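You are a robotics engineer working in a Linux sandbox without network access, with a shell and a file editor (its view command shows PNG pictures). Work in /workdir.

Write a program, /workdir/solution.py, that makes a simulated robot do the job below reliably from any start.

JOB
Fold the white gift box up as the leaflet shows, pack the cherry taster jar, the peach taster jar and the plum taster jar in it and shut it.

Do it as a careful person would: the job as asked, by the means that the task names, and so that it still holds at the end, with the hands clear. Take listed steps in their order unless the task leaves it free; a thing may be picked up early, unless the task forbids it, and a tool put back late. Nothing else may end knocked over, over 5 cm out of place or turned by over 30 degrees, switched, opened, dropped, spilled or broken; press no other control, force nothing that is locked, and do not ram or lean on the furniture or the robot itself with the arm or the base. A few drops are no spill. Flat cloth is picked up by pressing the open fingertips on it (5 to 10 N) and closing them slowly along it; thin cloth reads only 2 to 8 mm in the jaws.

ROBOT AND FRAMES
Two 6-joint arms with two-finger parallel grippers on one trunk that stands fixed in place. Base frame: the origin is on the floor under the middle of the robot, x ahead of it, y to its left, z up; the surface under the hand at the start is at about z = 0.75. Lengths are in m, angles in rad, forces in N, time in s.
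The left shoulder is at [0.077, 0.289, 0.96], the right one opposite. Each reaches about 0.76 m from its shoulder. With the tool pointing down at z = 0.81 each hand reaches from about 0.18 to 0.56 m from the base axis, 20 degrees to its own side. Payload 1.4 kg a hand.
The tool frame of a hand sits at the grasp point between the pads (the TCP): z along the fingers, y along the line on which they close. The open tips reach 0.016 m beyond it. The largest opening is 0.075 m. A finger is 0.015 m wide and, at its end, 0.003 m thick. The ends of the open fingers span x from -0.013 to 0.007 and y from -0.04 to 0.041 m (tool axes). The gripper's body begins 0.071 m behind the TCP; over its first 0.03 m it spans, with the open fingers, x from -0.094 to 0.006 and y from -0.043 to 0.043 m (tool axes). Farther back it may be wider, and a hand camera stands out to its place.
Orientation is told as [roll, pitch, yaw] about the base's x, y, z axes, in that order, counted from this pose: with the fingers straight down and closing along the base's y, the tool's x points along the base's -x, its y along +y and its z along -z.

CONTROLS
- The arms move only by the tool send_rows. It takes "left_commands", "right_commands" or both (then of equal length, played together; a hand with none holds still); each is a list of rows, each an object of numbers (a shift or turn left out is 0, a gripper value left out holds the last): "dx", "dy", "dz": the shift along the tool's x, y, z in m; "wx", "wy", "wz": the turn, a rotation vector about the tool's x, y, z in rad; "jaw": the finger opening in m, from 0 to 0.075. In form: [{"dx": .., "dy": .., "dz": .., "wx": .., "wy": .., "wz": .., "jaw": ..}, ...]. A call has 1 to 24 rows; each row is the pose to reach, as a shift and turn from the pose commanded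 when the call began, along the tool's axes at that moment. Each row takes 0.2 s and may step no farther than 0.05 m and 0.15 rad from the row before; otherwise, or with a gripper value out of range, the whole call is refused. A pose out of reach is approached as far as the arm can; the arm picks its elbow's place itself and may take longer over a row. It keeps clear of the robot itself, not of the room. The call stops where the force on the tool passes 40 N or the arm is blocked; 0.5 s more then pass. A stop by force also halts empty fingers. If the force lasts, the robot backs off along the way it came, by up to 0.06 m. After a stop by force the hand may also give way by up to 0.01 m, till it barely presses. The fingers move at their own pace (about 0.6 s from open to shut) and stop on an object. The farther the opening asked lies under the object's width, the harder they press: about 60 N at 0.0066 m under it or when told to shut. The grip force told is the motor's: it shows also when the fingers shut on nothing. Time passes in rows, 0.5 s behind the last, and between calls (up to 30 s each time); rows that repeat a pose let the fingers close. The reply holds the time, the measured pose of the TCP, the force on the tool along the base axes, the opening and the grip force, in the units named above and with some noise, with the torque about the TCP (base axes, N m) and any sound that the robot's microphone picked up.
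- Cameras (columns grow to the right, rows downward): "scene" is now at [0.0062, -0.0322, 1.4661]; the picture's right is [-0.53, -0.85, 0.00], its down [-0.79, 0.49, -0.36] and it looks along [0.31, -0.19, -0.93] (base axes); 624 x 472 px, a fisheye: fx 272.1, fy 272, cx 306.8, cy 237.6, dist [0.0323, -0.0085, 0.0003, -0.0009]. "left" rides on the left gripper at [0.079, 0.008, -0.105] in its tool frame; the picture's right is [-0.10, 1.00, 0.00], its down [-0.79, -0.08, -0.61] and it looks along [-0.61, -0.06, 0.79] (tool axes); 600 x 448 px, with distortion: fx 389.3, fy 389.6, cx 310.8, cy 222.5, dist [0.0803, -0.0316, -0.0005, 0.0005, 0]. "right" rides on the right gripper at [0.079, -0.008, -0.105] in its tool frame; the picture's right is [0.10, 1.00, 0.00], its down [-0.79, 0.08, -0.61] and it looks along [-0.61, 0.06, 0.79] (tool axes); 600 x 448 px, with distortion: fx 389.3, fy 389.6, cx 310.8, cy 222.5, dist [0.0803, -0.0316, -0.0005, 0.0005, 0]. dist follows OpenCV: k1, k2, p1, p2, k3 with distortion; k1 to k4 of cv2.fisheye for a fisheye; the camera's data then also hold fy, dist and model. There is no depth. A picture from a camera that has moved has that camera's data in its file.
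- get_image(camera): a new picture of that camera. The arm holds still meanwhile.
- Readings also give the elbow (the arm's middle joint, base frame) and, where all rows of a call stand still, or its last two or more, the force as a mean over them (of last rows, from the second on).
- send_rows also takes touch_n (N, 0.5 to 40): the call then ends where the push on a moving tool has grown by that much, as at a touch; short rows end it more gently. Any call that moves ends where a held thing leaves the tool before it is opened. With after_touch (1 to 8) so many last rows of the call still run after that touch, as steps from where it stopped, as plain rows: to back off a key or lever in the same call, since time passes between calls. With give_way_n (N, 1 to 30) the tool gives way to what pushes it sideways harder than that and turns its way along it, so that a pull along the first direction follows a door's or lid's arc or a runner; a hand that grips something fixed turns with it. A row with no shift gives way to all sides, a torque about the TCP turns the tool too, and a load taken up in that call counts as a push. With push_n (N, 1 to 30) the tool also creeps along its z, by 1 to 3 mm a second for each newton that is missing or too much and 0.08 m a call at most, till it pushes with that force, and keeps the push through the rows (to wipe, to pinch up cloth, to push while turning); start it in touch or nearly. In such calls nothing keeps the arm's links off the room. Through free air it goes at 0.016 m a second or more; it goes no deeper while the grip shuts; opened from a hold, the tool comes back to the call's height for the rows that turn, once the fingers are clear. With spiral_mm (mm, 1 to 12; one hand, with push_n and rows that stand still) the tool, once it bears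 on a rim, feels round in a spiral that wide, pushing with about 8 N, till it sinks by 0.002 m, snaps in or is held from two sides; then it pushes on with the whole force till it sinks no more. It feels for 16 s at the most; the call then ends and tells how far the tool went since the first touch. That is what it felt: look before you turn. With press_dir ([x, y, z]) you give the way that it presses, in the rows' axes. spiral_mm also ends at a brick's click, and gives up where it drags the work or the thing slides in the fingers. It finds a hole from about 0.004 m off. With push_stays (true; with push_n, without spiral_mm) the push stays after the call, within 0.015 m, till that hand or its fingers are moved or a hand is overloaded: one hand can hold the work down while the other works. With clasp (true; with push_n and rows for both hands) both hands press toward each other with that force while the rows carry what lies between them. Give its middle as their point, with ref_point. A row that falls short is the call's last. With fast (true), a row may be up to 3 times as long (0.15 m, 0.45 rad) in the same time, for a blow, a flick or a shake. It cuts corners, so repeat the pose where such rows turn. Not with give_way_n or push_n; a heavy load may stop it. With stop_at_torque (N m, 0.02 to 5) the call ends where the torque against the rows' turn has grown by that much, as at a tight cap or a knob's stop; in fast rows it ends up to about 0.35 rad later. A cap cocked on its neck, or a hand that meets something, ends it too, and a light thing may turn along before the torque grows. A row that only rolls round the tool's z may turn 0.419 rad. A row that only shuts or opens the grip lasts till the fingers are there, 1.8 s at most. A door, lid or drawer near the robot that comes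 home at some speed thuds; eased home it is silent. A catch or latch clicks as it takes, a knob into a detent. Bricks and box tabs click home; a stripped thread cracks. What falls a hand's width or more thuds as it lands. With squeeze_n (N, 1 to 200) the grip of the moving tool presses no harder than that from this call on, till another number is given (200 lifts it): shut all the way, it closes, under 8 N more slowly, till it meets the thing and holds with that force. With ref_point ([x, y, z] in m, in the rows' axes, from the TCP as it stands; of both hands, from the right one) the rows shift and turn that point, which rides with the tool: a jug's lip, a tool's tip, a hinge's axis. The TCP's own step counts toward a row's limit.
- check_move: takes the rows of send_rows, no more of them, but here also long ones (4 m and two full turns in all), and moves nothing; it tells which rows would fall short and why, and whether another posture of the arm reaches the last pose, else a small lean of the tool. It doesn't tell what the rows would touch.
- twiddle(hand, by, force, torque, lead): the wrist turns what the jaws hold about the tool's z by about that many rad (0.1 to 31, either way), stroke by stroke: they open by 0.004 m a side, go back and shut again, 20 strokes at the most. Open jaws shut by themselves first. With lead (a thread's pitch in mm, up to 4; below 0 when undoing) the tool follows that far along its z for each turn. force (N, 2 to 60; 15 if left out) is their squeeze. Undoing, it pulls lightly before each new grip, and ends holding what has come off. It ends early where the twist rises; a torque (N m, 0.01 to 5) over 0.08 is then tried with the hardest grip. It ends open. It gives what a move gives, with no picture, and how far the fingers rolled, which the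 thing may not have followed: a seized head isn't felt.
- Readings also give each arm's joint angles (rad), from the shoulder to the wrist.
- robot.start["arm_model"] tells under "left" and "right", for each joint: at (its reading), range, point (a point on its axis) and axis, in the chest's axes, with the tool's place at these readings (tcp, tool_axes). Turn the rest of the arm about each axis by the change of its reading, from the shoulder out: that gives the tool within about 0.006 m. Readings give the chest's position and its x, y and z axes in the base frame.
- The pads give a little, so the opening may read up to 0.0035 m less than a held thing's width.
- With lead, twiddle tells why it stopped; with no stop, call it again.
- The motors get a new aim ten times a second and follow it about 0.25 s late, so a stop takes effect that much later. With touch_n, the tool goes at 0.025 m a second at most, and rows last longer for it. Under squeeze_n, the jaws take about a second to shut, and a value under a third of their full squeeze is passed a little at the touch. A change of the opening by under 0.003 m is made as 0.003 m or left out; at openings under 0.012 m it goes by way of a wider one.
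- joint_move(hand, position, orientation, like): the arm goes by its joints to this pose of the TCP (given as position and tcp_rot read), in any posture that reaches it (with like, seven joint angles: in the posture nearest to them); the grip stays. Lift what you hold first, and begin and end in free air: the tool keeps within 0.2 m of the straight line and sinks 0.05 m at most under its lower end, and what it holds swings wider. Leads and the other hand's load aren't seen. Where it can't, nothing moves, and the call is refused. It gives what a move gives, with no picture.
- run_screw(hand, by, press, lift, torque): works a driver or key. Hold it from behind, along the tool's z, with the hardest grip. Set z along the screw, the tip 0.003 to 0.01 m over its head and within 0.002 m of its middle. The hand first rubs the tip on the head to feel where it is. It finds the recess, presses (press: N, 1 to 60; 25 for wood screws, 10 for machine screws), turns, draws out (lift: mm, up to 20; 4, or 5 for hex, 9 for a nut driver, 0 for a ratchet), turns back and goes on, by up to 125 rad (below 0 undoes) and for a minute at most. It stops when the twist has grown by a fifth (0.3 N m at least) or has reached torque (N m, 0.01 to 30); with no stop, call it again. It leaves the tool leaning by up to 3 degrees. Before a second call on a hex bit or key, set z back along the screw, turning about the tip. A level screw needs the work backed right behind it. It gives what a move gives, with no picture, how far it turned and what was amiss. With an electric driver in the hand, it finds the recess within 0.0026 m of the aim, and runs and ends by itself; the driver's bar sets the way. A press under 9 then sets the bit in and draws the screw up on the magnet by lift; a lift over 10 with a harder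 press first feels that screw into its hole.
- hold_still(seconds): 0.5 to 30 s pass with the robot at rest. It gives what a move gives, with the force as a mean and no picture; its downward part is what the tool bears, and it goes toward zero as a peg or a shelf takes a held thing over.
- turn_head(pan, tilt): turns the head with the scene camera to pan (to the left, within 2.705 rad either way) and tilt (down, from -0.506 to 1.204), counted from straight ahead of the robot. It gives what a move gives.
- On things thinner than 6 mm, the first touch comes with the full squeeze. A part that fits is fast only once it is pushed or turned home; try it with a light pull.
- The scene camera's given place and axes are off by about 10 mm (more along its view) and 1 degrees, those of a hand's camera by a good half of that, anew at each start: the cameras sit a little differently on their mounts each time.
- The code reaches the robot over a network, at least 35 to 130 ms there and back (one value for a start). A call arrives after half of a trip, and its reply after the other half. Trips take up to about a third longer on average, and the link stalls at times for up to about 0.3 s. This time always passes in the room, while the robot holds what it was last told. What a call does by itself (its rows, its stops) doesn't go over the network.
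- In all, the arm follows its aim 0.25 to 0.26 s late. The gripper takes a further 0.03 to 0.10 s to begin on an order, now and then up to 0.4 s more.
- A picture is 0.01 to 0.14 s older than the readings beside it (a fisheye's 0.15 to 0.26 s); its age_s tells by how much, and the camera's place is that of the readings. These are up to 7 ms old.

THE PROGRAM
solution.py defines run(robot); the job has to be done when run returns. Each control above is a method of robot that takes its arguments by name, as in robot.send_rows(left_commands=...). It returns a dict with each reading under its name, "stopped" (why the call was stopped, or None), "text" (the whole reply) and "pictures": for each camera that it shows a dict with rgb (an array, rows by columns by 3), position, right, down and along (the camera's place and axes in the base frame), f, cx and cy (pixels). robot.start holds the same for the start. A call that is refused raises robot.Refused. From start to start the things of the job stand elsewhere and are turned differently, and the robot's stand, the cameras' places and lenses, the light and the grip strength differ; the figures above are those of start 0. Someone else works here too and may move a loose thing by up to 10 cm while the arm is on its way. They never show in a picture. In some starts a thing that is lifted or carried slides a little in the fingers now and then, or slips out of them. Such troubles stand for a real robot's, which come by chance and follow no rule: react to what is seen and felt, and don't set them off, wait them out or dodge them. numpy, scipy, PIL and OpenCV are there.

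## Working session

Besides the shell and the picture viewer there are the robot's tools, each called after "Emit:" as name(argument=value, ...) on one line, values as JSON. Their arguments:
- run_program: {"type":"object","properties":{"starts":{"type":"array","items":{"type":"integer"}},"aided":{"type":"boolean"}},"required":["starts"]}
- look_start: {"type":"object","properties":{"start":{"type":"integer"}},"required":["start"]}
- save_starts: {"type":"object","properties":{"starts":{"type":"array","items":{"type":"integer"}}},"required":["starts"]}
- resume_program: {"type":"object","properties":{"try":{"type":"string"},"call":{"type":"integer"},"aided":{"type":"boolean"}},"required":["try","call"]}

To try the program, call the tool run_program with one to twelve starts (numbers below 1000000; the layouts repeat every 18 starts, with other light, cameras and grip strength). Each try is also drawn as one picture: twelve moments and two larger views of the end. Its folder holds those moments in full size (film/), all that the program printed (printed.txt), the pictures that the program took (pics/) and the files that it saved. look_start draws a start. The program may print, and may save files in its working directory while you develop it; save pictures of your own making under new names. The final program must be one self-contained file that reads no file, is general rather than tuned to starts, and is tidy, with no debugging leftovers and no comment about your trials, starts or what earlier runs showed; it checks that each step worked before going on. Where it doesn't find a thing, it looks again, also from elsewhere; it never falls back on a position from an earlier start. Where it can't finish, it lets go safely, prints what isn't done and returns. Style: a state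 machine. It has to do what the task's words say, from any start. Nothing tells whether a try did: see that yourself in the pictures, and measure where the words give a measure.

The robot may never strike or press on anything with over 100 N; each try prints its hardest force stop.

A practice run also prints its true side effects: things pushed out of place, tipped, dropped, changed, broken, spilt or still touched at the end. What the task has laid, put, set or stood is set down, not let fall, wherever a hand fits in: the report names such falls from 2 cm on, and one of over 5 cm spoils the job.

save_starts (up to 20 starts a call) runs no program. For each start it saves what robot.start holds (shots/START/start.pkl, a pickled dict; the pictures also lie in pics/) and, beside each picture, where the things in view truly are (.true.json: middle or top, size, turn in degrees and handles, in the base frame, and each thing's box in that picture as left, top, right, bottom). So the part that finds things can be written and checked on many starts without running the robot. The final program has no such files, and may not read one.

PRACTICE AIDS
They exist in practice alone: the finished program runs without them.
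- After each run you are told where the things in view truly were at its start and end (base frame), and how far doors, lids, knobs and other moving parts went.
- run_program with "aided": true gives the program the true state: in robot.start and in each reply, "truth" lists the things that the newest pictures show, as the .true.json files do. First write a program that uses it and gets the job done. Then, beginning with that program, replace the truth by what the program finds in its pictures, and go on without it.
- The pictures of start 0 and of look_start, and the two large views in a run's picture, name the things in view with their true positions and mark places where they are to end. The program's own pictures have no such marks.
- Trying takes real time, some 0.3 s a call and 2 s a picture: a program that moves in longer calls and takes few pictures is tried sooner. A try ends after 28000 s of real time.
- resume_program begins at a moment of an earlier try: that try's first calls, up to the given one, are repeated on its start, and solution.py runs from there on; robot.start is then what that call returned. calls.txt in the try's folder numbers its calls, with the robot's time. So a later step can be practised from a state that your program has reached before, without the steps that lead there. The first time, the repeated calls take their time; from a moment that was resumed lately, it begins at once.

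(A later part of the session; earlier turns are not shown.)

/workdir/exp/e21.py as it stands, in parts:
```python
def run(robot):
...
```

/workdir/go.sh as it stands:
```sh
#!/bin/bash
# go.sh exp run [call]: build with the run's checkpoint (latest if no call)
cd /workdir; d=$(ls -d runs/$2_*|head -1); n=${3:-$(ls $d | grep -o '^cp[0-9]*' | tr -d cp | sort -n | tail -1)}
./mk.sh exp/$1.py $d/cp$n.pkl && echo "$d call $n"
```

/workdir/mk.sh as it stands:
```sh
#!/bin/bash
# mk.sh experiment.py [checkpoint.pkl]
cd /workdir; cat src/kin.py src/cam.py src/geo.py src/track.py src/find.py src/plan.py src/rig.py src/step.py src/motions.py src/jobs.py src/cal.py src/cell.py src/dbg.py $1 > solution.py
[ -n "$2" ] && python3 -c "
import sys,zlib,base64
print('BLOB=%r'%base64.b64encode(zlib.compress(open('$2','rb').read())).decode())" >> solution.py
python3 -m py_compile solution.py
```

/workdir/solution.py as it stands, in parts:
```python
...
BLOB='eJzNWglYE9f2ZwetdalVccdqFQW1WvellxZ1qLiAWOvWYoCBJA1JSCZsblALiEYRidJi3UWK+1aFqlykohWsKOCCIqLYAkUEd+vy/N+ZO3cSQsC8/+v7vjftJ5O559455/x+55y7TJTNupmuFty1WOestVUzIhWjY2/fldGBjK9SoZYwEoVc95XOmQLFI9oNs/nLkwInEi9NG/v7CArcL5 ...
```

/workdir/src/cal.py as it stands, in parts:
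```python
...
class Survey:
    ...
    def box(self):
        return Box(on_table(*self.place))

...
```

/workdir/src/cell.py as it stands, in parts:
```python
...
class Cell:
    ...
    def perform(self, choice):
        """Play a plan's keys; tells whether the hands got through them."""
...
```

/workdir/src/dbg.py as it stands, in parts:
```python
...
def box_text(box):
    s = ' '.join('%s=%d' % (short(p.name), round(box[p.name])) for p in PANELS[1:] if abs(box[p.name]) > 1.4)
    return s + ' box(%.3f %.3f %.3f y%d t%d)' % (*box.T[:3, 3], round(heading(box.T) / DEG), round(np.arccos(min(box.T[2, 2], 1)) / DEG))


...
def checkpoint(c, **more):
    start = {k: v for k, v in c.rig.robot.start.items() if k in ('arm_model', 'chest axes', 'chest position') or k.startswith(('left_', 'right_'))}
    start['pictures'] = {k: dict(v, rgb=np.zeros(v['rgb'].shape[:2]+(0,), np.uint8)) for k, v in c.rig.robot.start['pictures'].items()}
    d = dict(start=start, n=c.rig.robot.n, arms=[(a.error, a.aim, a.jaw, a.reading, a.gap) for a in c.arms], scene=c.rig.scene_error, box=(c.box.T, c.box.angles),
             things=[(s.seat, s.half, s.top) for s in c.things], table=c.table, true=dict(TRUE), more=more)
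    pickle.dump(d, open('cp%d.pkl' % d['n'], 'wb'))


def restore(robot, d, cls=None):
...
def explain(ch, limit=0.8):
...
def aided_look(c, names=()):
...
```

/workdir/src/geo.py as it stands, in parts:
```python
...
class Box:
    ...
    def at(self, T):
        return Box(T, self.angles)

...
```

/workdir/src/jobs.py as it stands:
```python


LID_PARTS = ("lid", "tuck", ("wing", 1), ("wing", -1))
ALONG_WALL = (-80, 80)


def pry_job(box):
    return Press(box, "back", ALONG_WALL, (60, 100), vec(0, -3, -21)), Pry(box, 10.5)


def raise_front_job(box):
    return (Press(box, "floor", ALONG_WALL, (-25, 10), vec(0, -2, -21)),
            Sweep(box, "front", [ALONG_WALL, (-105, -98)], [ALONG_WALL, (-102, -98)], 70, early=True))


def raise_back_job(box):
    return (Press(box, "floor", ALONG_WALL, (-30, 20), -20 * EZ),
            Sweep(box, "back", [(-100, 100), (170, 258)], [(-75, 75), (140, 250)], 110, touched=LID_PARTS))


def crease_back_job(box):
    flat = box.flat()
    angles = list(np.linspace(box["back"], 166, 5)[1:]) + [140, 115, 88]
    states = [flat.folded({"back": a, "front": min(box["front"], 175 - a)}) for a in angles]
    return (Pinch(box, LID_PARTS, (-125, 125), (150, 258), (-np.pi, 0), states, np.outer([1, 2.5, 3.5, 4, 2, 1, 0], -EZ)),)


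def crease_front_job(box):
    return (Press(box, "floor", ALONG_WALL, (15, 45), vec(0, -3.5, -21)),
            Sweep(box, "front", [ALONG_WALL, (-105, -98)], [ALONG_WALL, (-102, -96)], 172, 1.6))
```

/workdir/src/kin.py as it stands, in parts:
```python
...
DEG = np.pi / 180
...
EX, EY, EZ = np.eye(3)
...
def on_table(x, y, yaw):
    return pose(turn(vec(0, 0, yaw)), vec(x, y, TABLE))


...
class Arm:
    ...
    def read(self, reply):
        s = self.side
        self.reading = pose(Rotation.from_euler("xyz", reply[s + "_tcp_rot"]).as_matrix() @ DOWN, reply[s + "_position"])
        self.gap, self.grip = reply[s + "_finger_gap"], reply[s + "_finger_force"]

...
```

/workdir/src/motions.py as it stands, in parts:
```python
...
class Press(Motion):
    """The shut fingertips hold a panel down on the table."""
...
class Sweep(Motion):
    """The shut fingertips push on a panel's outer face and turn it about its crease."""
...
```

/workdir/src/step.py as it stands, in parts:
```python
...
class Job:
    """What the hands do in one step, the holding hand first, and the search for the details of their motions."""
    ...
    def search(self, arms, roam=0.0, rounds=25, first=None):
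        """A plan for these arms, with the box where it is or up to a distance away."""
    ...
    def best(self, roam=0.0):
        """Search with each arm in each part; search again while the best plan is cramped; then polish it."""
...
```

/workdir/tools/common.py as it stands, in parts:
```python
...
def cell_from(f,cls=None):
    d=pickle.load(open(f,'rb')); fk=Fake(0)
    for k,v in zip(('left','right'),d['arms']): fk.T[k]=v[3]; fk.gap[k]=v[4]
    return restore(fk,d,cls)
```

```bash
cd /workdir && cat src/cal.py src/cell.py src/dbg.py exp/e15.py exp/e21.py
```

```text
# ---------------------------------------------------------------- calibration against the flat blank

FINGERTIPS = lambda gap: np.array([[5.7 * MM, s * (gap / 2 + 1.8 * MM), 15.1 * MM] for s in (1, -1)])


def find_fingertip(grey, guess):
    """The pixel of a dark finger's point against a brighter ground, or None."""
    u, v = guess.round().astype(int)
    crop = cv2.resize(grey[v - 32:v + 40, u - 40:u + 40], None, fx=4, fy=4, interpolation=cv2.INTER_CUBIC)
    dark = crop < (np.percentile(crop, 3) + np.percentile(crop, 70)) / 2
    label, stats = cv2.connectedComponentsWithStats(dark.astype(np.uint8))[1:3]
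    k = 1 + stats[1:, cv2.CC_STAT_AREA].argmax()
    top = stats[k, cv2.CC_STAT_TOP]
    row = np.flatnonzero(label[min(top + 20, len(label) - 1)] == k)
    if top == 0 or not 30 < len(row) < 75:
        return None
    return np.array([row.mean() + 0.5, top]) / 4 - 0.5 + [u - 40, v - 32]


class Survey:
    """Pictures of the flat blank from both hands, and the arm errors and blank's place that explain them."""

    def __init__(self, arms, box):
        self.arms, self.guess = arms, np.r_[box.T[:2, 3], heading(box.T)]
        self.place = self.guess
        self.shots = {arm: [] for arm in arms}
        self.tips = {}

    @property
    def box(self):
        return Box(on_table(*self.place))

    def add(self, arm, sight):
        """Measure a camera's pose against the blank; tells whether the blank was found."""
        box, fixed = self.box, (np.zeros(6), np.zeros(len(PANELS)))
        wide = len(self.shots[arm]) < 3
        result = fit(box, [sight], *fixed, [np.repeat([0.06, 0.012], 3)], (40, 24, 12, 6, 3) if wide else (16, 8, 4))
        if result:
            sight.T = result.cameras[0]
            result = fit(box, [sight], *fixed, [np.repeat([0.1, 0.03], 3)], (3, 2))
        if not result or result.share < 0.65 or result.found.sum() < 45:
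            return False
        weight = np.linalg.cholesky(np.linalg.inv(result.cov[-6:, -6:] + np.diag(np.repeat([0.0015, 0.0005], 3) ** 2))).T
        self.shots[arm].append((sight.view, inv(box.T) @ result.cameras[0], weight))
        return True

    def add_fingertips(self, arm):
        views = [shot[0] for shot in self.shots[arm]]
        grey = np.max([view.rgb.mean(2) for view in views], 0).astype(np.float32)
        found = [find_fingertip(grey, guess) for guess in views[0].project(FINGERTIPS(arm.gap), arm.mount)]
        if all(px is not None for px in found):
            self.tips[arm] = views[0], FINGERTIPS(arm.gap), np.array(found)

    def misfit(self, x):
        self.place = x[:3]
        parts = [(x[:3] - self.guess) / [0.015, 0.015, 0.03]]
        for arm, error in zip(self.arms, x[3:].reshape(2, -1)):
            arm.error = error
            parts.append((error - Arm.USUAL) / Arm.SPREAD)
            if self.shots[arm]:
                views, relative, weights = zip(*self.shots[arm])
                seen, told = on_table(*self.place) @ np.array(relative), arm.camera(np.array([view.T for view in views]))
                gaps = np.c_[rotvec(seen[:, :3, :3] @ inv(told)[:, :3, :3]), seen[:, :3, 3] - told[:, :3, 3]]
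                parts.append((np.array(weights) @ gaps[:, :, None]).ravel())
            if arm in self.tips:
                view, points, pixels = self.tips[arm]
                parts.append((view.project(points, arm.mount) - pixels).ravel() / 0.5)
        return np.concatenate(parts)

    def solve(self):
        """Update the arms' errors and the blank's place; gives the mean misfit."""
        x = np.r_[self.place, self.arms[0].error, self.arms[1].error]
        scale = np.r_[0.01, 0.01, 0.01, Arm.SPREAD, Arm.SPREAD]
        x = least_squares(self.misfit, x, x_scale=scale, loss="soft_l1", f_scale=2.5, max_nfev=8).x
        return np.abs(self.misfit(x)).mean()


class Trouble(Exception):
    """A step could not be carried out as planned."""


class Cell:
    """The robot at its table, and what it knows of the things there."""

    def __init__(self, robot):
        self.rig = Rig(robot)
        self.arms = self.rig.arms
        self.box = Box(on_table(0.4, 0.15, 0))
        self.things = []

    @property
    def obstacles(self):
        return ROBOT_BODY + self.things

    def travel(self, arm, goal, jaw=None, keep_other=True):
        """Bring an arm to joint angles through free air."""
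        jaw = arm.jaw if jaw is None else jaw
        for _ in range(3):
            self.rig.settle(arm)
            way = route(arm, goal, max(jaw, arm.gap), self.rig.other(arm), self.box, self.obstacles)
            if way is None and not keep_other:
                self.park(self.rig.other(arm))
                return self.travel(arm, goal, jaw)
            if way is None:
                raise Trouble("no free way for the %s arm" % arm.side)
            self.rig.move(arm, way, jaw)
            if abs(arm.q - goal).max() < 0.04:
                return
            arm.astray = True
        raise Trouble("the %s arm is held up" % arm.side)

    def park(self, arm):
        side = np.sign(arm.chain.point[0, 1])
        self.travel(arm, arm.solve(pose(turn(side * 0.6 * EZ) @ DOWN, [0.25, side * 0.43, TABLE + 0.24]))[0])

    def inside_table(self, pts):
        """How far inside the table's near and right edges points lie."""
        return rotate(inv(self.table), pts - self.table[:3, 3])[..., :2].min(-1)

    def seat_cost(self, seats, all_keys):
        """What it costs to bring the box to these seats, and to have its panels near other things there."""
        now = self.box.seat()
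        away = norm(seats[:, :2, 3] - now[:2, 3]) + 0.05 * norm(seats[:, :2, 0] - now[:2, 0])
        if away.max() < 1e-6:
            return 0
        return 15 * away + self.crowding(seats, self.box.local())

    def crowding(self, seats, box):
        pts = apply(seats, np.vstack(box.corners()))
        gap = np.min([slab.distance(columns(pts)) for slab in self.obstacles], 0).reshape(len(seats), -1)
        return 3 * want(gap / (15 * MM)).sum(1) + 10 * want(self.inside_table(pts[:, :4]) / (20 * MM)).sum(1)

    def perform(self, choice):
        """Play a plan's keys; tells whether the hands got through them."""
        seat, begun = self.box.seat(), set()
        joints = [arm.solve(seat @ np.array([key.T for key in keys]))[0] for arm, keys in zip(choice.arms, choice.keys)]

        first, second = choice.arms
        way = Pair(first, joints[0], WIDE)
        if len(joints) == 1 or way.room_from(standing(second)).min() < 1.5:
            self.park(second)

        def manner(moment):
            hand, i = min(moment.items())
            pace = choice.keys[hand][i].pace
            return list(moment), pace, i == 0, i * bool(pace["rest"])

        for (hands, pace, arriving, _), group in groupby(moments(choice.keys), manner):
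            group, motions = list(group), {}
            for hand in hands:
                arm, steps = choice.arms[hand], [moment[hand] for moment in group]
                keys = [choice.keys[hand][i] for i in steps]
                if arriving:
                    self.travel(arm, joints[hand][0], keys[0].jaw, keep_other=bool(begun))
                    begun.add(hand)
                else:
                    motions[arm] = joints[hand][steps], [key.jaw for key in keys], rotate(seat, np.array([key.force for key in keys]))
            done = not motions or self.rig.move_together(motions, **pace)
            if VERBOSE and motions: note(self.rig, 'key %d' % steps[-1], arm, seat)
            if not done:
                self.withdraw([choice.arms[hand] for hand in sorted(begun, reverse=True)])
                return False
            if keys[-1].box:
                self.box = keys[-1].box.at(seat @ keys[-1].box.T)
        return True

    def withdraw(self, arms):
        """Stop pushing, let go, and draw the hands back along their fingers."""
        for arm in arms:
            T = arm.tool
            q = arm.solve(np.array([T, T, raised(backed(T, 50 * MM), 10 * MM)]))[0]
            self.rig.move(arm, q, [arm.jaw] + [min(arm.gap + 16 * MM, WIDE) * (arm.gap > 1.5 * MM)] * 2, speed=0.08)

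    def drag_to(self, goal):
        """Slide the lying box toward a seat, as far as two hands can take it at once."""
        seat = self.box.seat()
        shift, spin = goal[:2, 3] - seat[:2, 3], wrap(heading(goal) - heading(seat))
        for share in min(1, 1.0 / (abs(spin) + 1e-6)) * np.array([1, 0.5]):
            stops = [inv(seat) @ on_table(*seat[:2, 3] + t * shift, heading(seat) + t * spin) for t in np.linspace(0, share, 4)]
            choice = Job(self, Drag(self.box, stops), Drag(self.box, stops)).best()
            if VERBOSE: print('  drag share %.2f cost %.1f room %.2f' % (share, choice.cost, choice.room), choice.x)
            if choice.room > 0.5:
                return self.perform(choice)
        raise Trouble("the box can't be slid")

    def viewpoint(self, arm, names, avoid=()):
        """A posture from which a hand's camera shows much of the box, and of some panels above all."""
        target = self.box.spot("floor", 0, 15, 30) + 0.02 * RANDOM.normal(size=(4000, 3))
        q = viewpoints(arm, target, (0.28, 0.36), len(target))
        other = self.rig.other(arm)
        pair = Pair(arm, q, arm.jaw)
        side = np.sign(arm.chain.point[0, 1]) * (pair.true.centres[:, pair.true.outer, 1] - self.box.T[1, 3])
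        room = np.minimum(pair.true.room(self.box, self.obstacles).min(1), pair.room_from(standing(other)))
        q = q[(room > 4) & (side.min(1) > -0.05)]
        if not len(q):
            return None
        q = q[np.argsort(norm((q - arm.q) * [2, 2, 2, 1, 1, 0.7]) + RANDOM.random(len(q)))[:25]]
        weights = np.array([3 if p.name in names else 0.5 for p in PANELS])
        eyes = arm.tool_at(q) @ arm.mount
        worth = [weights @ np.sqrt(np.bincount(visible_edges(self.box, arm.lens, T)[0], minlength=len(PANELS))) for T in eyes]
        return q[np.argmax(worth)]

    def glance(self, names=()):
        """Pictures of the box from both hands and from the head."""
        sights = []
        for arm in sorted(self.arms, key=lambda arm: -arm.tool[2, 3]):
            goal = self.viewpoint(arm, names)
            if goal is None:
                self.park(arm)
            else:
                self.travel(arm, goal, keep_other=True)
                sights.append(arm)
        return [self.rig.sight(arm) for arm in sights + [None]]

    def survey_table(self):
        """Find the blank, the tray, the table's edges and the leaflet in a picture of the scene camera."""
        sight = self.rig.sight()
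        table = find_table(sight)[1]
        (share, blank), tray, foot = find_blank(sight), find_tray(sight)[1], find_leaflet(sight, table)[1]
        self.table = table
        self.things = [Slab(*tray[:2, 3], heading(tray), *TRAY[:2], 45 * MM),
                       Slab(*apply(foot, [LEAFLET[1] / 2, 0, 0])[:2], heading(foot), *LEAFLET[[1, 0, 2]])]
        return sight, Box(blank)

    def align_scene(self):
        sight = self.rig.sight()
        result = fit(self.box, [sight], np.zeros(6), np.zeros(len(PANELS)), [np.repeat([0.02, 0.015], 3)], (12, 8, 4, 3, 2))
        self.rig.scene_error = difference(result.cameras[0], sight.view.T)
        return result

    def calibrate(self):
        survey = Survey(self.arms, self.box)
        for arm in self.arms:
            target = apply(self.box.T, RANDOM.uniform([-0.1, -0.03, 0], [0.1, 0.12, 0], (5000, 3)))
            q = viewpoints(arm, target, (0.24, 0.33), len(target))
            q = q[Posture(arm, q, WIDE).room(self.box, self.obstacles).min(1) > 4]
            chosen = [q[norm(q - np.median(q, 0)).argmin()]]
            while len(chosen) < 14:
                chosen.append(q[norm((q[:, None] - chosen) * [2, 2, 2, 1, 1, 0.7]).min(1).argmax()])
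            for goal in chosen:
                self.travel(arm, goal, WIDE)
                if survey.add(arm, self.rig.sight(arm)) and len(survey.shots[arm]) in (1, 3):
                    survey.solve()
                if len(survey.shots[arm]) == 9:
                    break
            if len(survey.shots[arm]) < 5:
                raise Trouble("the %s camera doesn't find the blank" % arm.side)
            survey.solve()
            survey.add_fingertips(arm)
            self.park(arm)
        misfit = survey.solve()
        self.box = survey.box
        return survey, misfit


np.set_printoptions(precision=3, suppress=True, linewidth=220)
SHORT = {'front wall': 'front', 'back wall': 'back', 'lid': 'lid', 'tuck flap': 'tuck'}
for _s, _l in (('left', -1), ('right', 1)):
    for _a, _b in (('front ear', 'front ear'), ('back ear', 'back ear'), ('outer wall', 'outer'), ('wall top', 'top'), ('inner wall', 'inner'), ('lid wing', 'wing')):
        SHORT[_s + ' ' + _a] = (_b, _l)
TRUE = {}


def short(name):
    if isinstance(name, str):
        return {'front': 'F', 'back': 'B', 'lid': 'L', 'tuck': 'TK'}.get(name, name)
    return 'lr'[name[1] > 0] + {'front ear': 'fe', 'back ear': 'be', 'outer': 'O', 'top': 'T', 'inner': 'I', 'wing': 'W'}[name[0]]


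def truth(r):
    cur = {}
    tr = r.get('truth') or []
    for t in (tr['things'] if isinstance(tr, dict) else tr):
        n = t['name'].replace('white gift box', '').strip()
        cur[SHORT.get(n, n or 'box')] = t
    TRUE.update(cur)
    return cur


def true_box():
    b = TRUE['box']
    return Box(on_table(b['centre'][0], b['centre'][1], b['yaw'] * DEG), [TRUE.get(p.name, {'now': 0})['now'] * DEG for p in PANELS])


def state_text(r):
    cur = truth(r)
    b = cur.get('box')
    s = ' '.join('%s=%d' % (short(k), round(cur[k]['now'])) for k in SHORT.values() if k in cur and abs(cur[k]['now']) > 2.4)
    return s + (' (%d %d y%d t%d)' % (*np.round(np.array(b['centre'][:2]) * 1000), b['yaw'], b['tilt']) if b else '')


def box_text(box):
    s = ' '.join('%s=%d' % (short(p.name), round(box[p.name])) for p in PANELS[1:] if abs(box[p.name]) > 1.4)
    return s + ' box(%.3f %.3f %.3f y%d t%d)' % (*box.T[:3, 3], round(heading(box.T) / DEG), round(np.arccos(min(box.T[2, 2], 1)) / DEG))


def note(rig, tag, arm=None, B=None):
    r = rig.reply
    s = ''
    if arm is not None:
        Bi = np.eye(4) if B is None else inv(B)
        s = '%s %d,%d,%d F %d,%d,%d g%d' % (arm.side[0], *np.round(apply(Bi @ arm.tool, TIP) * 1000), *np.round(Bi[:3, :3] @ arm.push()), round(arm.gap * 1000))
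    extra = [l for l in r['text'].split('\n') if l and not l.startswith(('stops so', 'left_', 'right_', 'clock', 'chest', 'head', 'left joints', 'right joints'))]
    print('%d %s %s | %s %s' % (r['clock'], tag, s, state_text(r), ' '.join(extra)[:200]))


VERBOSE = True
import pickle, base64, zlib, time


class Counted:
    def __init__(self, robot, start=None, n=0):
        self.robot, self.n, self.start, self.Refused = robot, n, start or robot.start, robot.Refused

    def __getattr__(self, name):
        f = getattr(self.robot, name)
        def call(**k):
            self.n += 1
            r = f(**k)
            truth(r)
            return r
        return call


def checkpoint(c, **more):
    start = {k: v for k, v in c.rig.robot.start.items() if k in ('arm_model', 'chest axes', 'chest position') or k.startswith(('left_', 'right_'))}
    start['pictures'] = {k: dict(v, rgb=np.zeros(v['rgb'].shape[:2]+(0,), np.uint8)) for k, v in c.rig.robot.start['pictures'].items()}
    d = dict(start=start, n=c.rig.robot.n, arms=[(a.error, a.aim, a.jaw, a.reading, a.gap) for a in c.arms], scene=c.rig.scene_error, box=(c.box.T, c.box.angles),
             things=[(s.seat, s.half, s.top) for s in c.things], table=c.table, true=dict(TRUE), more=more)
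    pickle.dump(d, open('cp%d.pkl' % d['n'], 'wb'))


def restore(robot, d, cls=None):
    if isinstance(d, str):
        d = pickle.loads(zlib.decompress(base64.b64decode(d)))
    c = (cls or Cell)(Counted(robot, d['start'], d['n']))
    for a, v in zip(c.arms, d['arms']):
        a.error, a.aim, a.jaw, a.reading, a.gap = v
    for a in c.arms: a.lens.size = np.array([600, 448])
    c.rig.scene_error, c.box, c.table = d['scene'], Box(*d['box']), d['table']
    c.things = [Slab(*seat[:2, 3], heading(seat), *(2 * half), top) for seat, half, top in d['things']]
    c.rig.reply = robot.start
    TRUE.update(d['true'])
    c.more = d['more']
    return c


def explain(ch, limit=0.8):
    job, arms = ch.job, ch.arms
    x = ch.x[None]; seats = on_table(*x[:, -3:].T); keys = job.keys(x)
    joints, cost, least = job.reach(arms, seats, keys)
    out = ['%s cost %.1f room %.2f: reach %.1f own %s strain %.1f seat %.1f' % (arms[0].side[0], ch.cost, ch.room, cost[0],
          np.array([np.sum(m.cost(*p)) for m, p in zip(job.motions, np.split(x.T, job.cuts))]).round(1), np.sum(job.motions[0].strain(*keys)), np.sum(job.cell.seat_cost(seats, keys)))]
    hands = {}
    for moment in moments(keys):
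        for hand, i in moment.items():
            key, (q, give) = keys[hand][i], joints[hand][:, i]
            aim = q + give
            hands[hand] = key, Pair(arms[hand], q, key.jaw, give)
            lee = min(arms[hand].solve(seats @ key.T)[1][0], arms[hand].leeway(aim)[0]) / 0.07
            lag = norm(apply(arms[hand].tool_at(aim), TIP) - apply(arms[hand].tool_at(q), TIP))[0]
            if lee < limit or lag > 0.072: out.append('%d.%d lee %.1f lag %d' % (hand, i, lee, lag * 1000))
            r = hands[hand][1].true.room_among(job.cell.obstacles)[0]
            if r.min() < limit: out.append('%d.%d obst %.1f b%d' % (hand, i, r.min(), r.argmin()))
        box = key.box or box
        for h, (k, p) in hands.items():
            r = p.true.room_at(box, seats, k.touched, k.depth)[0]
            if r.min() < limit and (h == hand or r.min() < 0.6): out.append('%d.%d box(h%d) %.1f b%d' % (hand, i, h, r.min(), r.argmin()))
        if len(hands) == 2:
            a, b = hands[0][1], hands[1][1]
            r = a.true.room_from(b.true)[0], a.told.room_from(b.told)[0]
            if min(r) < limit: out.append('%d.%d arms %.1f/%.1f' % (hand, i, *r))
    print('  ' + '; '.join(out)[:400]); print('  x', ' '.join('%.2f' % v if abs(v) < 10 else '%d' % v for v in ch.x))


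def aided_look(c, names=()):
    sights = c.glance(names)
    t = TRUE['box']
    angles = true_box().angles
    flat = Box(np.eye(4), angles)
    tilt = flat.folded({'back': t['tilt']}).flat('back').T if t['tilt'] else np.eye(4)
    seat = on_table(*(np.array(t['centre'][:2]) + c.more['gauge'][:2] - (turn(t['yaw'] * DEG * EZ) @ tilt[:3, 3])[:2]), t['yaw'] * DEG + c.more['gauge'][2])
    guess = Box(seat @ tilt, angles)
    r = fit(guess, sights, [0.02, 0.02, 0.02, 0.004, 0.004, 0.002], np.full(len(PANELS), 0.015), [np.repeat([0.004, 0.001], 3)] * len(sights), (8, 5, 3, 2))
    c.box = r.box
    pickle.dump(dict(guess=(guess.T, guess.angles), fit=(r.box.T, r.box.angles), sights=[(s.view.__dict__, s.T, s.hidden > 0) for s in sights]), open('look%d.pkl' % c.rig.robot.n, 'wb'))
    print('look %d: %s share %.2f off %s' % (c.rig.robot.n, box_text(c.box), r.share, np.round(difference(r.box.T, guess.T) * [57, 57, 57, 1000, 1000, 1000], 1)))


def do(c, name, make, roam=0.15, names=()):
    for _ in range(3):
        ch = Job(c, *make(c.box)).best()
        print(name); explain(ch)
        if ch.room > 0.5: break
        far = Job(c, *make(c.box)).best(roam); explain(far)
        if far.room < 0.5: raise Trouble('no plan')
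        c.drag_to(far.seat); aided_look(c)
    ok = c.perform(ch)
    if not ok: print('STOPPED')
    aided_look(c, names); checkpoint(c, **c.more)
def run(robot):
    c=Cell(Counted(robot)); rig=c.rig; L,R=c.arms
    truth(robot.start)
    rig.take(rig.robot.turn_head(pan=0.15,tilt=1.2))
    for a in (R,L): c.park(a)
    s,c.box=c.survey_table()
    print(box_text(c.box))
    survey,misfit=c.calibrate()
    r=c.align_scene()
    print('misfit %.2f'%misfit,box_text(c.box),[len(v) for v in survey.shots.values()],len(survey.tips),'cpu %.0f'%time.process_time(),rig.scene_error,r.share)
    s,b=c.survey_table(); print(box_text(b))
    checkpoint(c)
def run(robot):
    global VERBOSE
    VERBOSE=False
    c=restore(robot,BLOB)
    real=c.rig.move_together
    for dwell in (0,0,30,30):
        def spy(m,**k):
            ok=real(m,**k)
            if k.get('rest')==5 and 'squeeze_n' not in k:
                if dwell: c.rig.take(c.rig.robot.hold_still(seconds=dwell))
                print('  top',state_text(c.rig.reply))
            return ok
        c.rig.move_together=spy
        box=c.box; flat=box.flat()
        states=[flat.folded({'back':a}) for a in list(np.linspace(box['back'],143,4)[1:])+[115,box['back']+3]]
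        ch=Job(c,Pinch(box,LID_PARTS,(-125,125),(150,258),(-np.pi,0),states,np.outer([1,2.5,4,2,0],-EZ))).best()
        if ch.room<0.3: explain(ch); break
        c.perform(ch); print('dwell',dwell,state_text(c.rig.reply))
        aided_look(c)
    c.rig.take(c.rig.robot.hold_still(seconds=30)); print(state_text(c.rig.reply))
```

```bash
cd /workdir && cat tools/common.py tools/fake.py tools/t7.py | head -120; python3 - <<'E'
import json,glob
for s in range(18):
    f=sorted(glob.glob('shots/%d/pics/*scene*.true.json'%s))
    d=json.load(open(f[0])); th=d['things'] if isinstance(d,dict) else d
    o=''
    for t in th:
        if 'tray' in t['name'] or 'leaflet' in t['name'] or t['name']=='white gift box':
            c=t.get('centre') or t.get('top')
            o+=' %s(%.2f,%.2f,%s)'%(t['name'][-7:],c[0],c[1],t.get('yaw'))
    print(s,o)
E
```

```text
import sys,pickle,json,glob,os
for _f in ('kin','cam','geo','track','find','plan','rig','step','motions','jobs','cal','cell','dbg'): exec(open(f'/workdir/src/{_f}.py').read())
np.set_printoptions(precision=3,suppress=True,linewidth=200)
def start(s): return pickle.load(open(f'/workdir/shots/{s}/start.pkl','rb'))
from PIL import Image
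def loadpic(f):
    d=json.load(open(f.replace('.png','.json'))); d['rgb']=np.array(Image.open(f).convert('RGB')); return View(d)
def save(img,f='view/a.png'): Image.fromarray(img).save('/workdir/'+f)
def tile(ims,cols=3,scale=1):
    h=max(i.shape[0] for i in ims); w=max(i.shape[1] for i in ims); cols=min(cols,len(ims))
    M=np.zeros((h*((len(ims)+cols-1)//cols),w*cols,3),np.uint8)
    for i,im in enumerate(ims): M[h*(i//cols):h*(i//cols)+im.shape[0],w*(i%cols):w*(i%cols)+im.shape[1]]=im
    return M if scale==1 else cv2.resize(M,None,fx=scale,fy=scale,interpolation=cv2.INTER_AREA if scale<1 else cv2.INTER_CUBIC)
def overlay(v,box,T,im=None,col=(0,255,0),text=''):
    im=v.rgb.copy() if im is None else im
    k,X=visible_edges(box,v,T)[:2]
    if len(k):
        for p in v.project(X,T): cv2.circle(im,(int(round(p[0]*4)),int(round(p[1]*4))),4,col,-1,cv2.LINE_AA,2)
    cv2.putText(im,text,(3,14),0,0.5,(255,255,0),1)
    return im
exec(open('/workdir/tools/fake.py').read())
def cell_from(f,cls=None):
    d=pickle.load(open(f,'rb')); fk=Fake(0)
    for k,v in zip(('left','right'),d['arms']): fk.T[k]=v[3]; fk.gap[k]=v[4]
    return restore(fk,d,cls)
# kinematic stand-in for the robot: follows rows exactly, no pictures
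class Refused(Exception): pass
class Fake:
    Refused=Refused
    def __init__(self,s):
        self.start=start(s); self.T={k:Arm(self.start,k).reading for k in ('left','right')}; self.gap={'left':0.075,'right':0.075}; self.clock=0; self.calls=0
    def reply(self):
        r=dict(stopped=None,text='',clock=self.clock); self.calls+=1
        for k,T in self.T.items():
            r.update({k+'_tcp_rot':Rotation.from_matrix(T[:3,:3]@DOWN).as_euler('xyz'),k+'_position':T[:3,3],k+'_finger_gap':self.gap[k],k+'_finger_force':0})
        return r
    def send_rows(self,left_commands=None,right_commands=None,**o):
        for k,rows in (('left',left_commands),('right',right_commands)):
            if rows:
                assert len(rows)<=24; prev=np.eye(4)
                for w in rows:
                    D=pose(turn([w['wx'],w['wy'],w['wz']]),[w['dx'],w['dy'],w['dz']]); d=difference(D,prev); prev=D
                    assert norm(d[:3])<=0.15 and norm(d[3:])<=0.05,d
                    self.gap[k]=w.get('jaw',self.gap[k])
                self.T[k]=self.T[k]@D; self.clock+=0.2*len(rows)+0.5
        return self.reply()
    def turn_head(self,**k): return self.reply()
    def hold_still(self,seconds): self.clock+=seconds; return self.reply()
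exec(open('/workdir/tools/common.py').read())
c=cell_from(sys.argv[1]); b=c.box.at(c.box.seat())
def st(**k):
    return b.folded({'front':k.get('F',0),'back':k.get('B',0)})
for name,box,job in (('raise back',st(F=30,B=10),raise_back_job),('crease back',st(F=30,B=55),crease_back_job),('crease front',st(F=28,B=88),crease_front_job)):
    for roam in (0,0.15):
        t0=time.time(); c.box=box; ch=Job(c,*job(box)).best(roam); print(name,roam,'%.1fs'%(time.time()-t0)); explain(ch)
0  ift box(0.44,0.14,48.0) ar tray(0.44,-0.17,-96.0)
1  ift box(0.39,0.21,-102.0) ar tray(0.36,-0.20,51.0)
2  ift box(0.39,0.17,-64.0)
3  ift box(0.39,0.14,-56.0)
4  ift box(0.41,0.20,-83.0) ar tray(0.41,-0.26,154.0)
5  ift box(0.33,0.21,-83.0)
6  ift box(0.41,0.16,-138.0) ar tray(0.41,-0.29,-104.0)
7  ift box(0.42,0.01,-27.0)
8  ift box(0.36,0.22,-66.0)
9  ift box(0.40,0.16,-102.0)
10  ift box(0.36,0.25,-78.0)
11  ift box(0.34,0.17,-64.0) ar tray(0.42,-0.13,85.0)
12  ift box(0.47,0.14,-50.0) ar tray(0.39,-0.16,-83.0)
13  ift box(0.33,0.13,-67.0) ar tray(0.29,-0.26,-27.0)
14  ift box(0.32,0.11,-94.0) ar tray(0.40,-0.24,-106.0)
15  ift box(0.42,0.10,-106.0) ar tray(0.40,-0.23,-69.0)
16  ift box(0.33,0.27,-96.0)
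17  ift box(0.38,0.24,-129.0) ar tray(0.41,-0.14,-104.0)
```

```bash
cd /workdir && ls runs | tail -5; ls runs/038_start2 runs/038_start2/film; ls view | tail -20; cat exp/e20.py
```

```text
035_start2
036_start2
037_start2
038_start2
039_start2
runs/038_start2:
calls.txt
cp151.pkl
cp188.pkl
cp201.pkl
film
film.png
look126.pkl
look137.pkl
look151.pkl
look163.pkl
look174.pkl
look188.pkl
look201.pkl
pics
printed.txt
solution.py

runs/038_start2/film:
00_208s.png
01_232s.png
02_259s.png
03_279s.png
04_328s.png
05_362s.png
06_424s.png
07_448s.png
08_491s.png
09_521s.png
10_559s.png
11_571s.png
a.png
b.png
cal_obs.pkl
mounts.pkl
scenes0.png
scenes1.png
scenes2.png
def run(robot):
    global VERBOSE
    VERBOSE=False
    c=restore(robot,BLOB); g=c.more['gauge']
    def sync():
        t=TRUE['box']; c.box=Box(on_table(t['centre'][0]+g[0],t['centre'][1]+g[1],t['yaw']*DEG+g[2]))
    for _ in range(2):
        c.drag_to(on_table(0.41,0.08,0.3)); sync()
    print(state_text(c.rig.reply)); checkpoint(c,**c.more)
    real=c.rig.move_together; top=[0]
    def spy(m,**k):
        ok=real(m,**k); top[0]=max(top[0],TRUE['box']['tilt']); return ok
    c.rig.move_together=spy
    for lean,pad in ((0,6),(-0.1,6),(0.1,6),(-0.22,6),(0.22,6),(0,10),(0,14)):
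      for flip in (1,-1):
        sync()
        H,W=pry_job(c.box); W.states=[c.box.folded({"back": a}).flat("back") for a in (0,5,10)]; W.LEAN=pad*DEG
        W.bounds=[(-70,70),(lean,lean+1e-3),(flip*0.5,flip*0.5+1e-3)]
        ch=Job(c,H,W).search(c.arms,0,15)
        if ch.room<0: print(lean,flip,'no plan'); continue
        top[0]=0; ok=c.perform(ch)
        print('lean %.2f pad %d flip %d x %d room %.1f: top %d'%(lean,pad,flip,ch.x[5],ch.room,top[0]),ok,state_text(c.rig.reply))
```

View /workdir/runs/038_start2/film/11_571s.png

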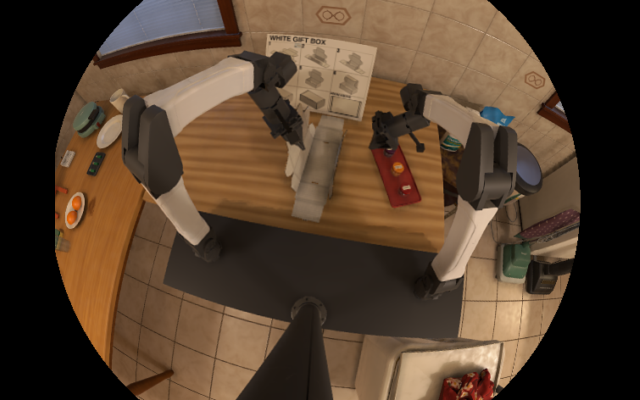

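```bash
cd /workdir && python3 - <<'E'
exec(open('/workdir/tools/common.py').read())
import glob
d=json.load(open(sorted(glob.glob('shots/0/pics/*scene*.true.json'))[0])); th=d['things'] if isinstance(d,dict) else d
print([ (t['name'],) for t in th][:40]); print(th[0]); print(th[1])
for s in range(18):
    o=''
    seen={}
    for f in sorted(glob.glob('shots/%d/pics/*.true.json'%s)):
        d=json.load(open(f)); th=d['things'] if isinstance(d,dict) else d
        for t in th:
            if 'jar' in t['name'] or 'leaflet' in t['name'] or 'card' in t['name']:
                seen[t['name'][:12]]=t.get('centre') or t.get('top')
    print(s,' '.join('%s(%.2f,%.2f)'%(k,*v[:2]) for k,v in seen.items()))
E
```

```text
[('white gift box',), ('cherry taster jar',), ('white gift box inside',), ('peach taster jar',), ('plum taster jar',), ('white gift box left back ear',), ('white gift box left outer wall',), ('white gift box left lid wing',), ('taster jar tray',), ('white gift box left wall top',), ('white gift box back wall',), ('white gift box left inner wall',), ('white gift box lid',), ('white gift box left front ear',), ('white gift box front wall',), ('white gift box tuck flap',)]
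{'name': 'white gift box', 'centre': [0.439, 0.144, 0.751], 'size': [0.186, 0.103, 0.003], 'yaw': 48.0, 'tilt': 0, 'foot_top_z': [0.75, 0.753], 'box': [144, 225, 206, 269]}
{'name': 'cherry taster jar', 'centre': [0.357, -0.165, 0.773], 'size': [0.042, 0.042, 0.038], 'yaw': -96.0, 'tilt': 0, 'foot_top_z': [0.754, 0.792], 'box': [268, 202, 284, 221]}
0 cherry taste(0.36,-0.17) peach taster(0.44,-0.17) plum taster (0.52,-0.18) taster jar t(0.44,-0.17)
1 cherry taste(0.42,-0.25) peach taster(0.36,-0.20) plum taster (0.30,-0.15) taster jar t(0.36,-0.20)
2 cherry taste(0.39,-0.25) peach taster(0.46,-0.22) plum taster (0.53,-0.19)
3 cherry taste(0.54,-0.19) peach taster(0.46,-0.18) plum taster (0.38,-0.18)
4 cherry taste(0.44,-0.19) peach taster(0.41,-0.26) plum taster (0.37,-0.33) taster jar t(0.41,-0.26)
5 cherry taste(0.42,-0.32) peach taster(0.44,-0.24) plum taster (0.46,-0.16)
6 cherry taste(0.34,-0.27) peach taster(0.41,-0.29) plum taster (0.49,-0.31) taster jar t(0.41,-0.29)
7 cherry taste(0.61,-0.29) peach taster(0.54,-0.25) plum taster (0.47,-0.21)
8 cherry taste(0.47,-0.07) peach taster(0.52,-0.13) plum taster (0.57,-0.19)
9 cherry taste(0.48,-0.07) peach taster(0.55,-0.12) plum taster (0.61,-0.16)
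10 cherry taste(0.50,-0.02) peach taster(0.51,-0.10) plum taster (0.53,-0.18)
11 cherry taste(0.50,-0.14) peach taster(0.42,-0.13) plum taster (0.34,-0.13) taster jar t(0.42,-0.13)
12 cherry taste(0.31,-0.17) peach taster(0.39,-0.16) plum taster (0.47,-0.15) taster jar t(0.39,-0.16)
13 cherry taste(0.26,-0.33) peach taster(0.29,-0.26) plum taster (0.33,-0.19) taster jar t(0.29,-0.26)
14 cherry taste(0.32,-0.22) peach taster(0.40,-0.24) plum taster (0.48,-0.27) taster jar t(0.40,-0.24)
15 cherry taste(0.33,-0.25) peach taster(0.40,-0.23) plum taster (0.47,-0.20) taster jar t(0.40,-0.23)
16 cherry taste(0.45,-0.12) peach taster(0.38,-0.16) plum taster (0.32,-0.20)
17 cherry taste(0.33,-0.12) peach taster(0.41,-0.14) plum taster (0.49,-0.17) taster jar t(0.41,-0.14)
```

```bash
cd /workdir && cat >> src/jobs.py <<'E'


def ear_job(box, wall, side):
    xs, ys = sorted((side * 118, side * 130)), (68, 90) if wall == "back" else (-90, -68)
    return (Press(box, "floor", ALONG_WALL, (-35, 35), -20 * EZ), Sweep(box, (wall + " ear", side), [xs, ys], [xs, ys], 166, 1.3))
E
cat > tools/t11.py <<'E'
exec(open('/workdir/tools/common.py').read())
c=cell_from('runs/038_start2/cp201.pkl'); b=c.box.at(c.box.seat())
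print(box_text(b))
for seat in (None,(0.38,0.07,-90)):
  c.box=b if seat is None else b.at(on_table(seat[0],seat[1],seat[2]*DEG))
  for wall in ('front','back'):
    for side in (1,-1):
        t0=time.time(); ch=Job(c,*ear_job(c.box,wall,side)).best(); print(seat,wall,side,'%.1fs'%(time.time()-t0)); explain(ch)
E
OMP_NUM_THREADS=1 python3 tools/t11.py
```

```text
F=81 B=71 L=14 rfe=-11 lfe=-11 lbe=-1 box(0.439 0.051 0.750 y-4 t0)
None front 1 29.7s
  l cost 20.0 room 0.94: reach 0.3 own [0.6 0.2] strain 15.5 seat 0.0
  x -58 32 0.51 0.21 -0.62 128 -87 0.39 0.60 0.40 129 -82 0.11 0.23 1.13 0.44 0.05 -0.07
None front -1 20.6s
  l cost 4.0 room 0.92: reach 0.0 own [0.1 0.2] strain 2.9 seat 0.0
  x -18 9.38 -0.19 -0.03 -0.23 -128 -80 0.18 0.53 2.73 -125 -82 0.65 -0.02 3.00 0.44 0.05 -0.07
None back 1 30.2s
  l cost 145.2 room -1.41: reach 0.7 own [0.5 0.1] strain 20.7 seat 0.0; 1.1 box(h1) -1.4 b22; 1.2 box(h1) -0.9 b9; 1.4 box(h1) 0.7 b58; 1.7 box(h1) 0.8 b58; 1.8 box(h1) 0.8 b58
  x -77 -6.25 0.35 0.35 1.09 122 90 0.38 0.70 0.24 127 84 -0.00 0.72 0.81 0.44 0.05 -0.07
None back -1 31.5s
  r cost 12.1 room 0.19: reach 7.0 own [0.3 0. ] strain 2.7 seat 0.0; 0.2 lee 3.0 lag 76
  x -30 -16 -0.25 0.31 1.59 -129 89 0.64 -0.18 -1.53 -123 82 0.86 0.02 -1.55 0.44 0.05 -0.07
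(0.38, 0.07, -90) front 1 21.8s
  l cost 7.6 room 1.11: reach 0.2 own [0.2 0.1] strain 5.0 seat 0.0
  x -9.28 -14 -0.11 0.28 -4.00 118 -78 -0.74 0.34 -3.73 128 -80 -1.00 -0.04 -4.00 0.38 0.07 -1.57
(0.38, 0.07, -90) front -1 21.0s
  r cost 7.1 room 0.98: reach 0.4 own [0.1 0. ] strain 5.9 seat 0.0
  x 17 -22 0.10 0.25 1.57 -129 -82 0.68 0.15 2.74 -128 -82 0.70 -0.03 2.45 0.38 0.07 -1.57
(0.38, 0.07, -90) back 1 22.4s
  l cost 24.2 room 0.69: reach 0.4 own [0.2 0.1] strain 18.7 seat 0.0; 1.2 obst 0.7 b58; 1.2 box(h1) 0.7 b4
  x -46 -19 0.05 0.32 1.57 129 90 -0.78 0.08 3.93 123 81 -0.66 0.37 3.51 0.38 0.07 -1.57
(0.38, 0.07, -90) back -1 21.6s
  r cost 9.0 room 1.00: reach 0.4 own [0.  0.4] strain 7.3 seat 0.0
  x 20 -26 -0.15 0.03 -3.30 -126 87 0.61 -0.25 2.77 -129 81 0.81 0.81 2.28 0.38 0.07 -1.57
```

```bash
cd /workdir && tail -8 src/jobs.py && cat > tools/t12.py <<'E'
exec(open('/workdir/tools/common.py').read())
import cProfile,pstats
c=cell_from('runs/038_start2/cp201.pkl'); b=c.box.at(c.box.seat())
c.box=b.at(on_table(0.38,0.07,-90*DEG))
cProfile.run("ch=Job(c,*ear_job(c.box,'front',1)).search(c.arms,0,20)",'/tmp/p')
pstats.Stats('/tmp/p').sort_stats('tottime').print_stats(14)
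pstats.Stats('/tmp/p').sort_stats('cumtime').print_stats(22)
E
OMP_NUM_THREADS=1 python3 tools/t12.py | cut -c1-150 | grep -v '^$'; python3 -c "import numpy,scipy,cv2,sys;print(numpy.__version__,scipy.__version__,cv2.__version__,sys.version)"; lscpu | grep -E 'Model name|Flags' | cut -c1-200
```

```text
def crease_front_job(box):
    return (Press(box, "floor", ALONG_WALL, (15, 45), vec(0, -3.5, -21)),
            Sweep(box, "front", [ALONG_WALL, (-105, -98)], [ALONG_WALL, (-102, -96)], 172, 1.6))


def ear_job(box, wall, side):
    xs, ys = sorted((side * 118, side * 130)), (68, 90) if wall == "back" else (-90, -68)
    return (Press(box, "floor", ALONG_WALL, (-35, 35), -20 * EZ), Sweep(box, (wall + " ear", side), [xs, ys], [xs, ys], 166, 1.3))
Mon Dec 28 16:38:03 2026    /tmp/p
         1276069 function calls in 6.870 seconds
   Ordered by: internal time
   List reduced from 203 to 14 due to restriction <14>
   ncalls  tottime  percall  cumtime  percall filename:lineno(function)
      572    1.680    0.003    1.930    0.003 <string>:93(room_from)
    23604    0.450    0.000    0.450    0.000 {method 'reduce' of 'numpy.ufunc' objects}
     1100    0.385    0.000    1.672    0.002 <string>:112(forward)
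     2208    0.365    0.000    1.020    0.000 <string>:35(turn)
    17625    0.356    0.000    0.573    0.000 <string>:62(apply)
    18046    0.327    0.000    0.334    0.000 <string>:53(rotate)
      440    0.202    0.000    0.669    0.002 <string>:112(distance)
    10989    0.180    0.000    0.292    0.000 <string>:47(pose)
      704    0.120    0.000    1.017    0.001 <string>:20(link_balls)
     4510    0.112    0.000    0.156    0.000 <string>:25(beyond)
Mon Dec 28 16:38:03 2026    /tmp/p
         1276069 function calls in 6.870 seconds
   Ordered by: cumulative time
   List reduced from 203 to 22 due to restriction <22>
   ncalls  tottime  percall  cumtime  percall filename:lineno(function)
        1    0.000    0.000    6.870    6.870 {built-in method builtins.exec}
        1    0.000    0.000    6.870    6.870 <string>:1(<module>)
        1    0.001    0.001    6.853    6.853 <string>:87(search)
       22    0.015    0.001    6.824    0.310 <string>:72(judge)
        1    0.011    0.011    6.763    6.763 <string>:114(minimise)
       21    0.002    0.000    6.740    0.321 <string>:96(<lambda>)
       22    0.065    0.003    5.503    0.250 <string>:54(rooms)
      352    0.023    0.000    2.328    0.007 <string>:103(__init__)
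      286    0.007    0.000    1.937    0.007 <string>:106(room_from)
      572    1.680    0.003    1.930    0.003 <string>:93(room_from)
      704    0.081    0.000    1.697    0.002 <string>:69(__init__)
     1100    0.385    0.000    1.672    0.002 <string>:112(forward)
     2208    0.365    0.000    1.020    0.000 <string>:35(turn)
      704    0.120    0.000    1.017    0.001 <string>:20(link_balls)
       22    0.034    0.002    0.918    0.042 <string>:37(reach)
      440    0.080    0.000    0.908    0.002 <string>:79(room_at)
       44    0.013    0.000    0.699    0.016 <string>:217(levers)
      440    0.202    0.000    0.669    0.002 <string>:112(distance)
      352    0.019    0.000    0.608    0.002 <string>:177(bend)
    17625    0.356    0.000    0.573    0.000 <string>:62(apply)
    23604    0.450    0.000    0.450    0.000 {method 'reduce' of 'numpy.ufunc' objects}
     3563    0.034    0.000    0.425    0.000 <string>:27(vec)
2.3.5 1.16.1 4.12.0 3.13.15 (main, Aug  5 2026, 12:25:43) [GCC 15.3.0]bash: lscpu: command not found
```

```bash
cd /workdir && cat > exp/e22.py <<'E'
def run(robot):
    c=restore(robot,BLOB)
    for wall,side in (('front',-1),('back',-1),('front',1)):
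        ch=Job(c,*ear_job(c.box,wall,side)).best(); explain(ch)
        if ch.room<0: continue
        if not c.perform(ch): print('STOPPED')
        aided_look(c); checkpoint(c,**c.more)
E
./go.sh e22 038 201
```

```text
runs/038_start2 call 201
```

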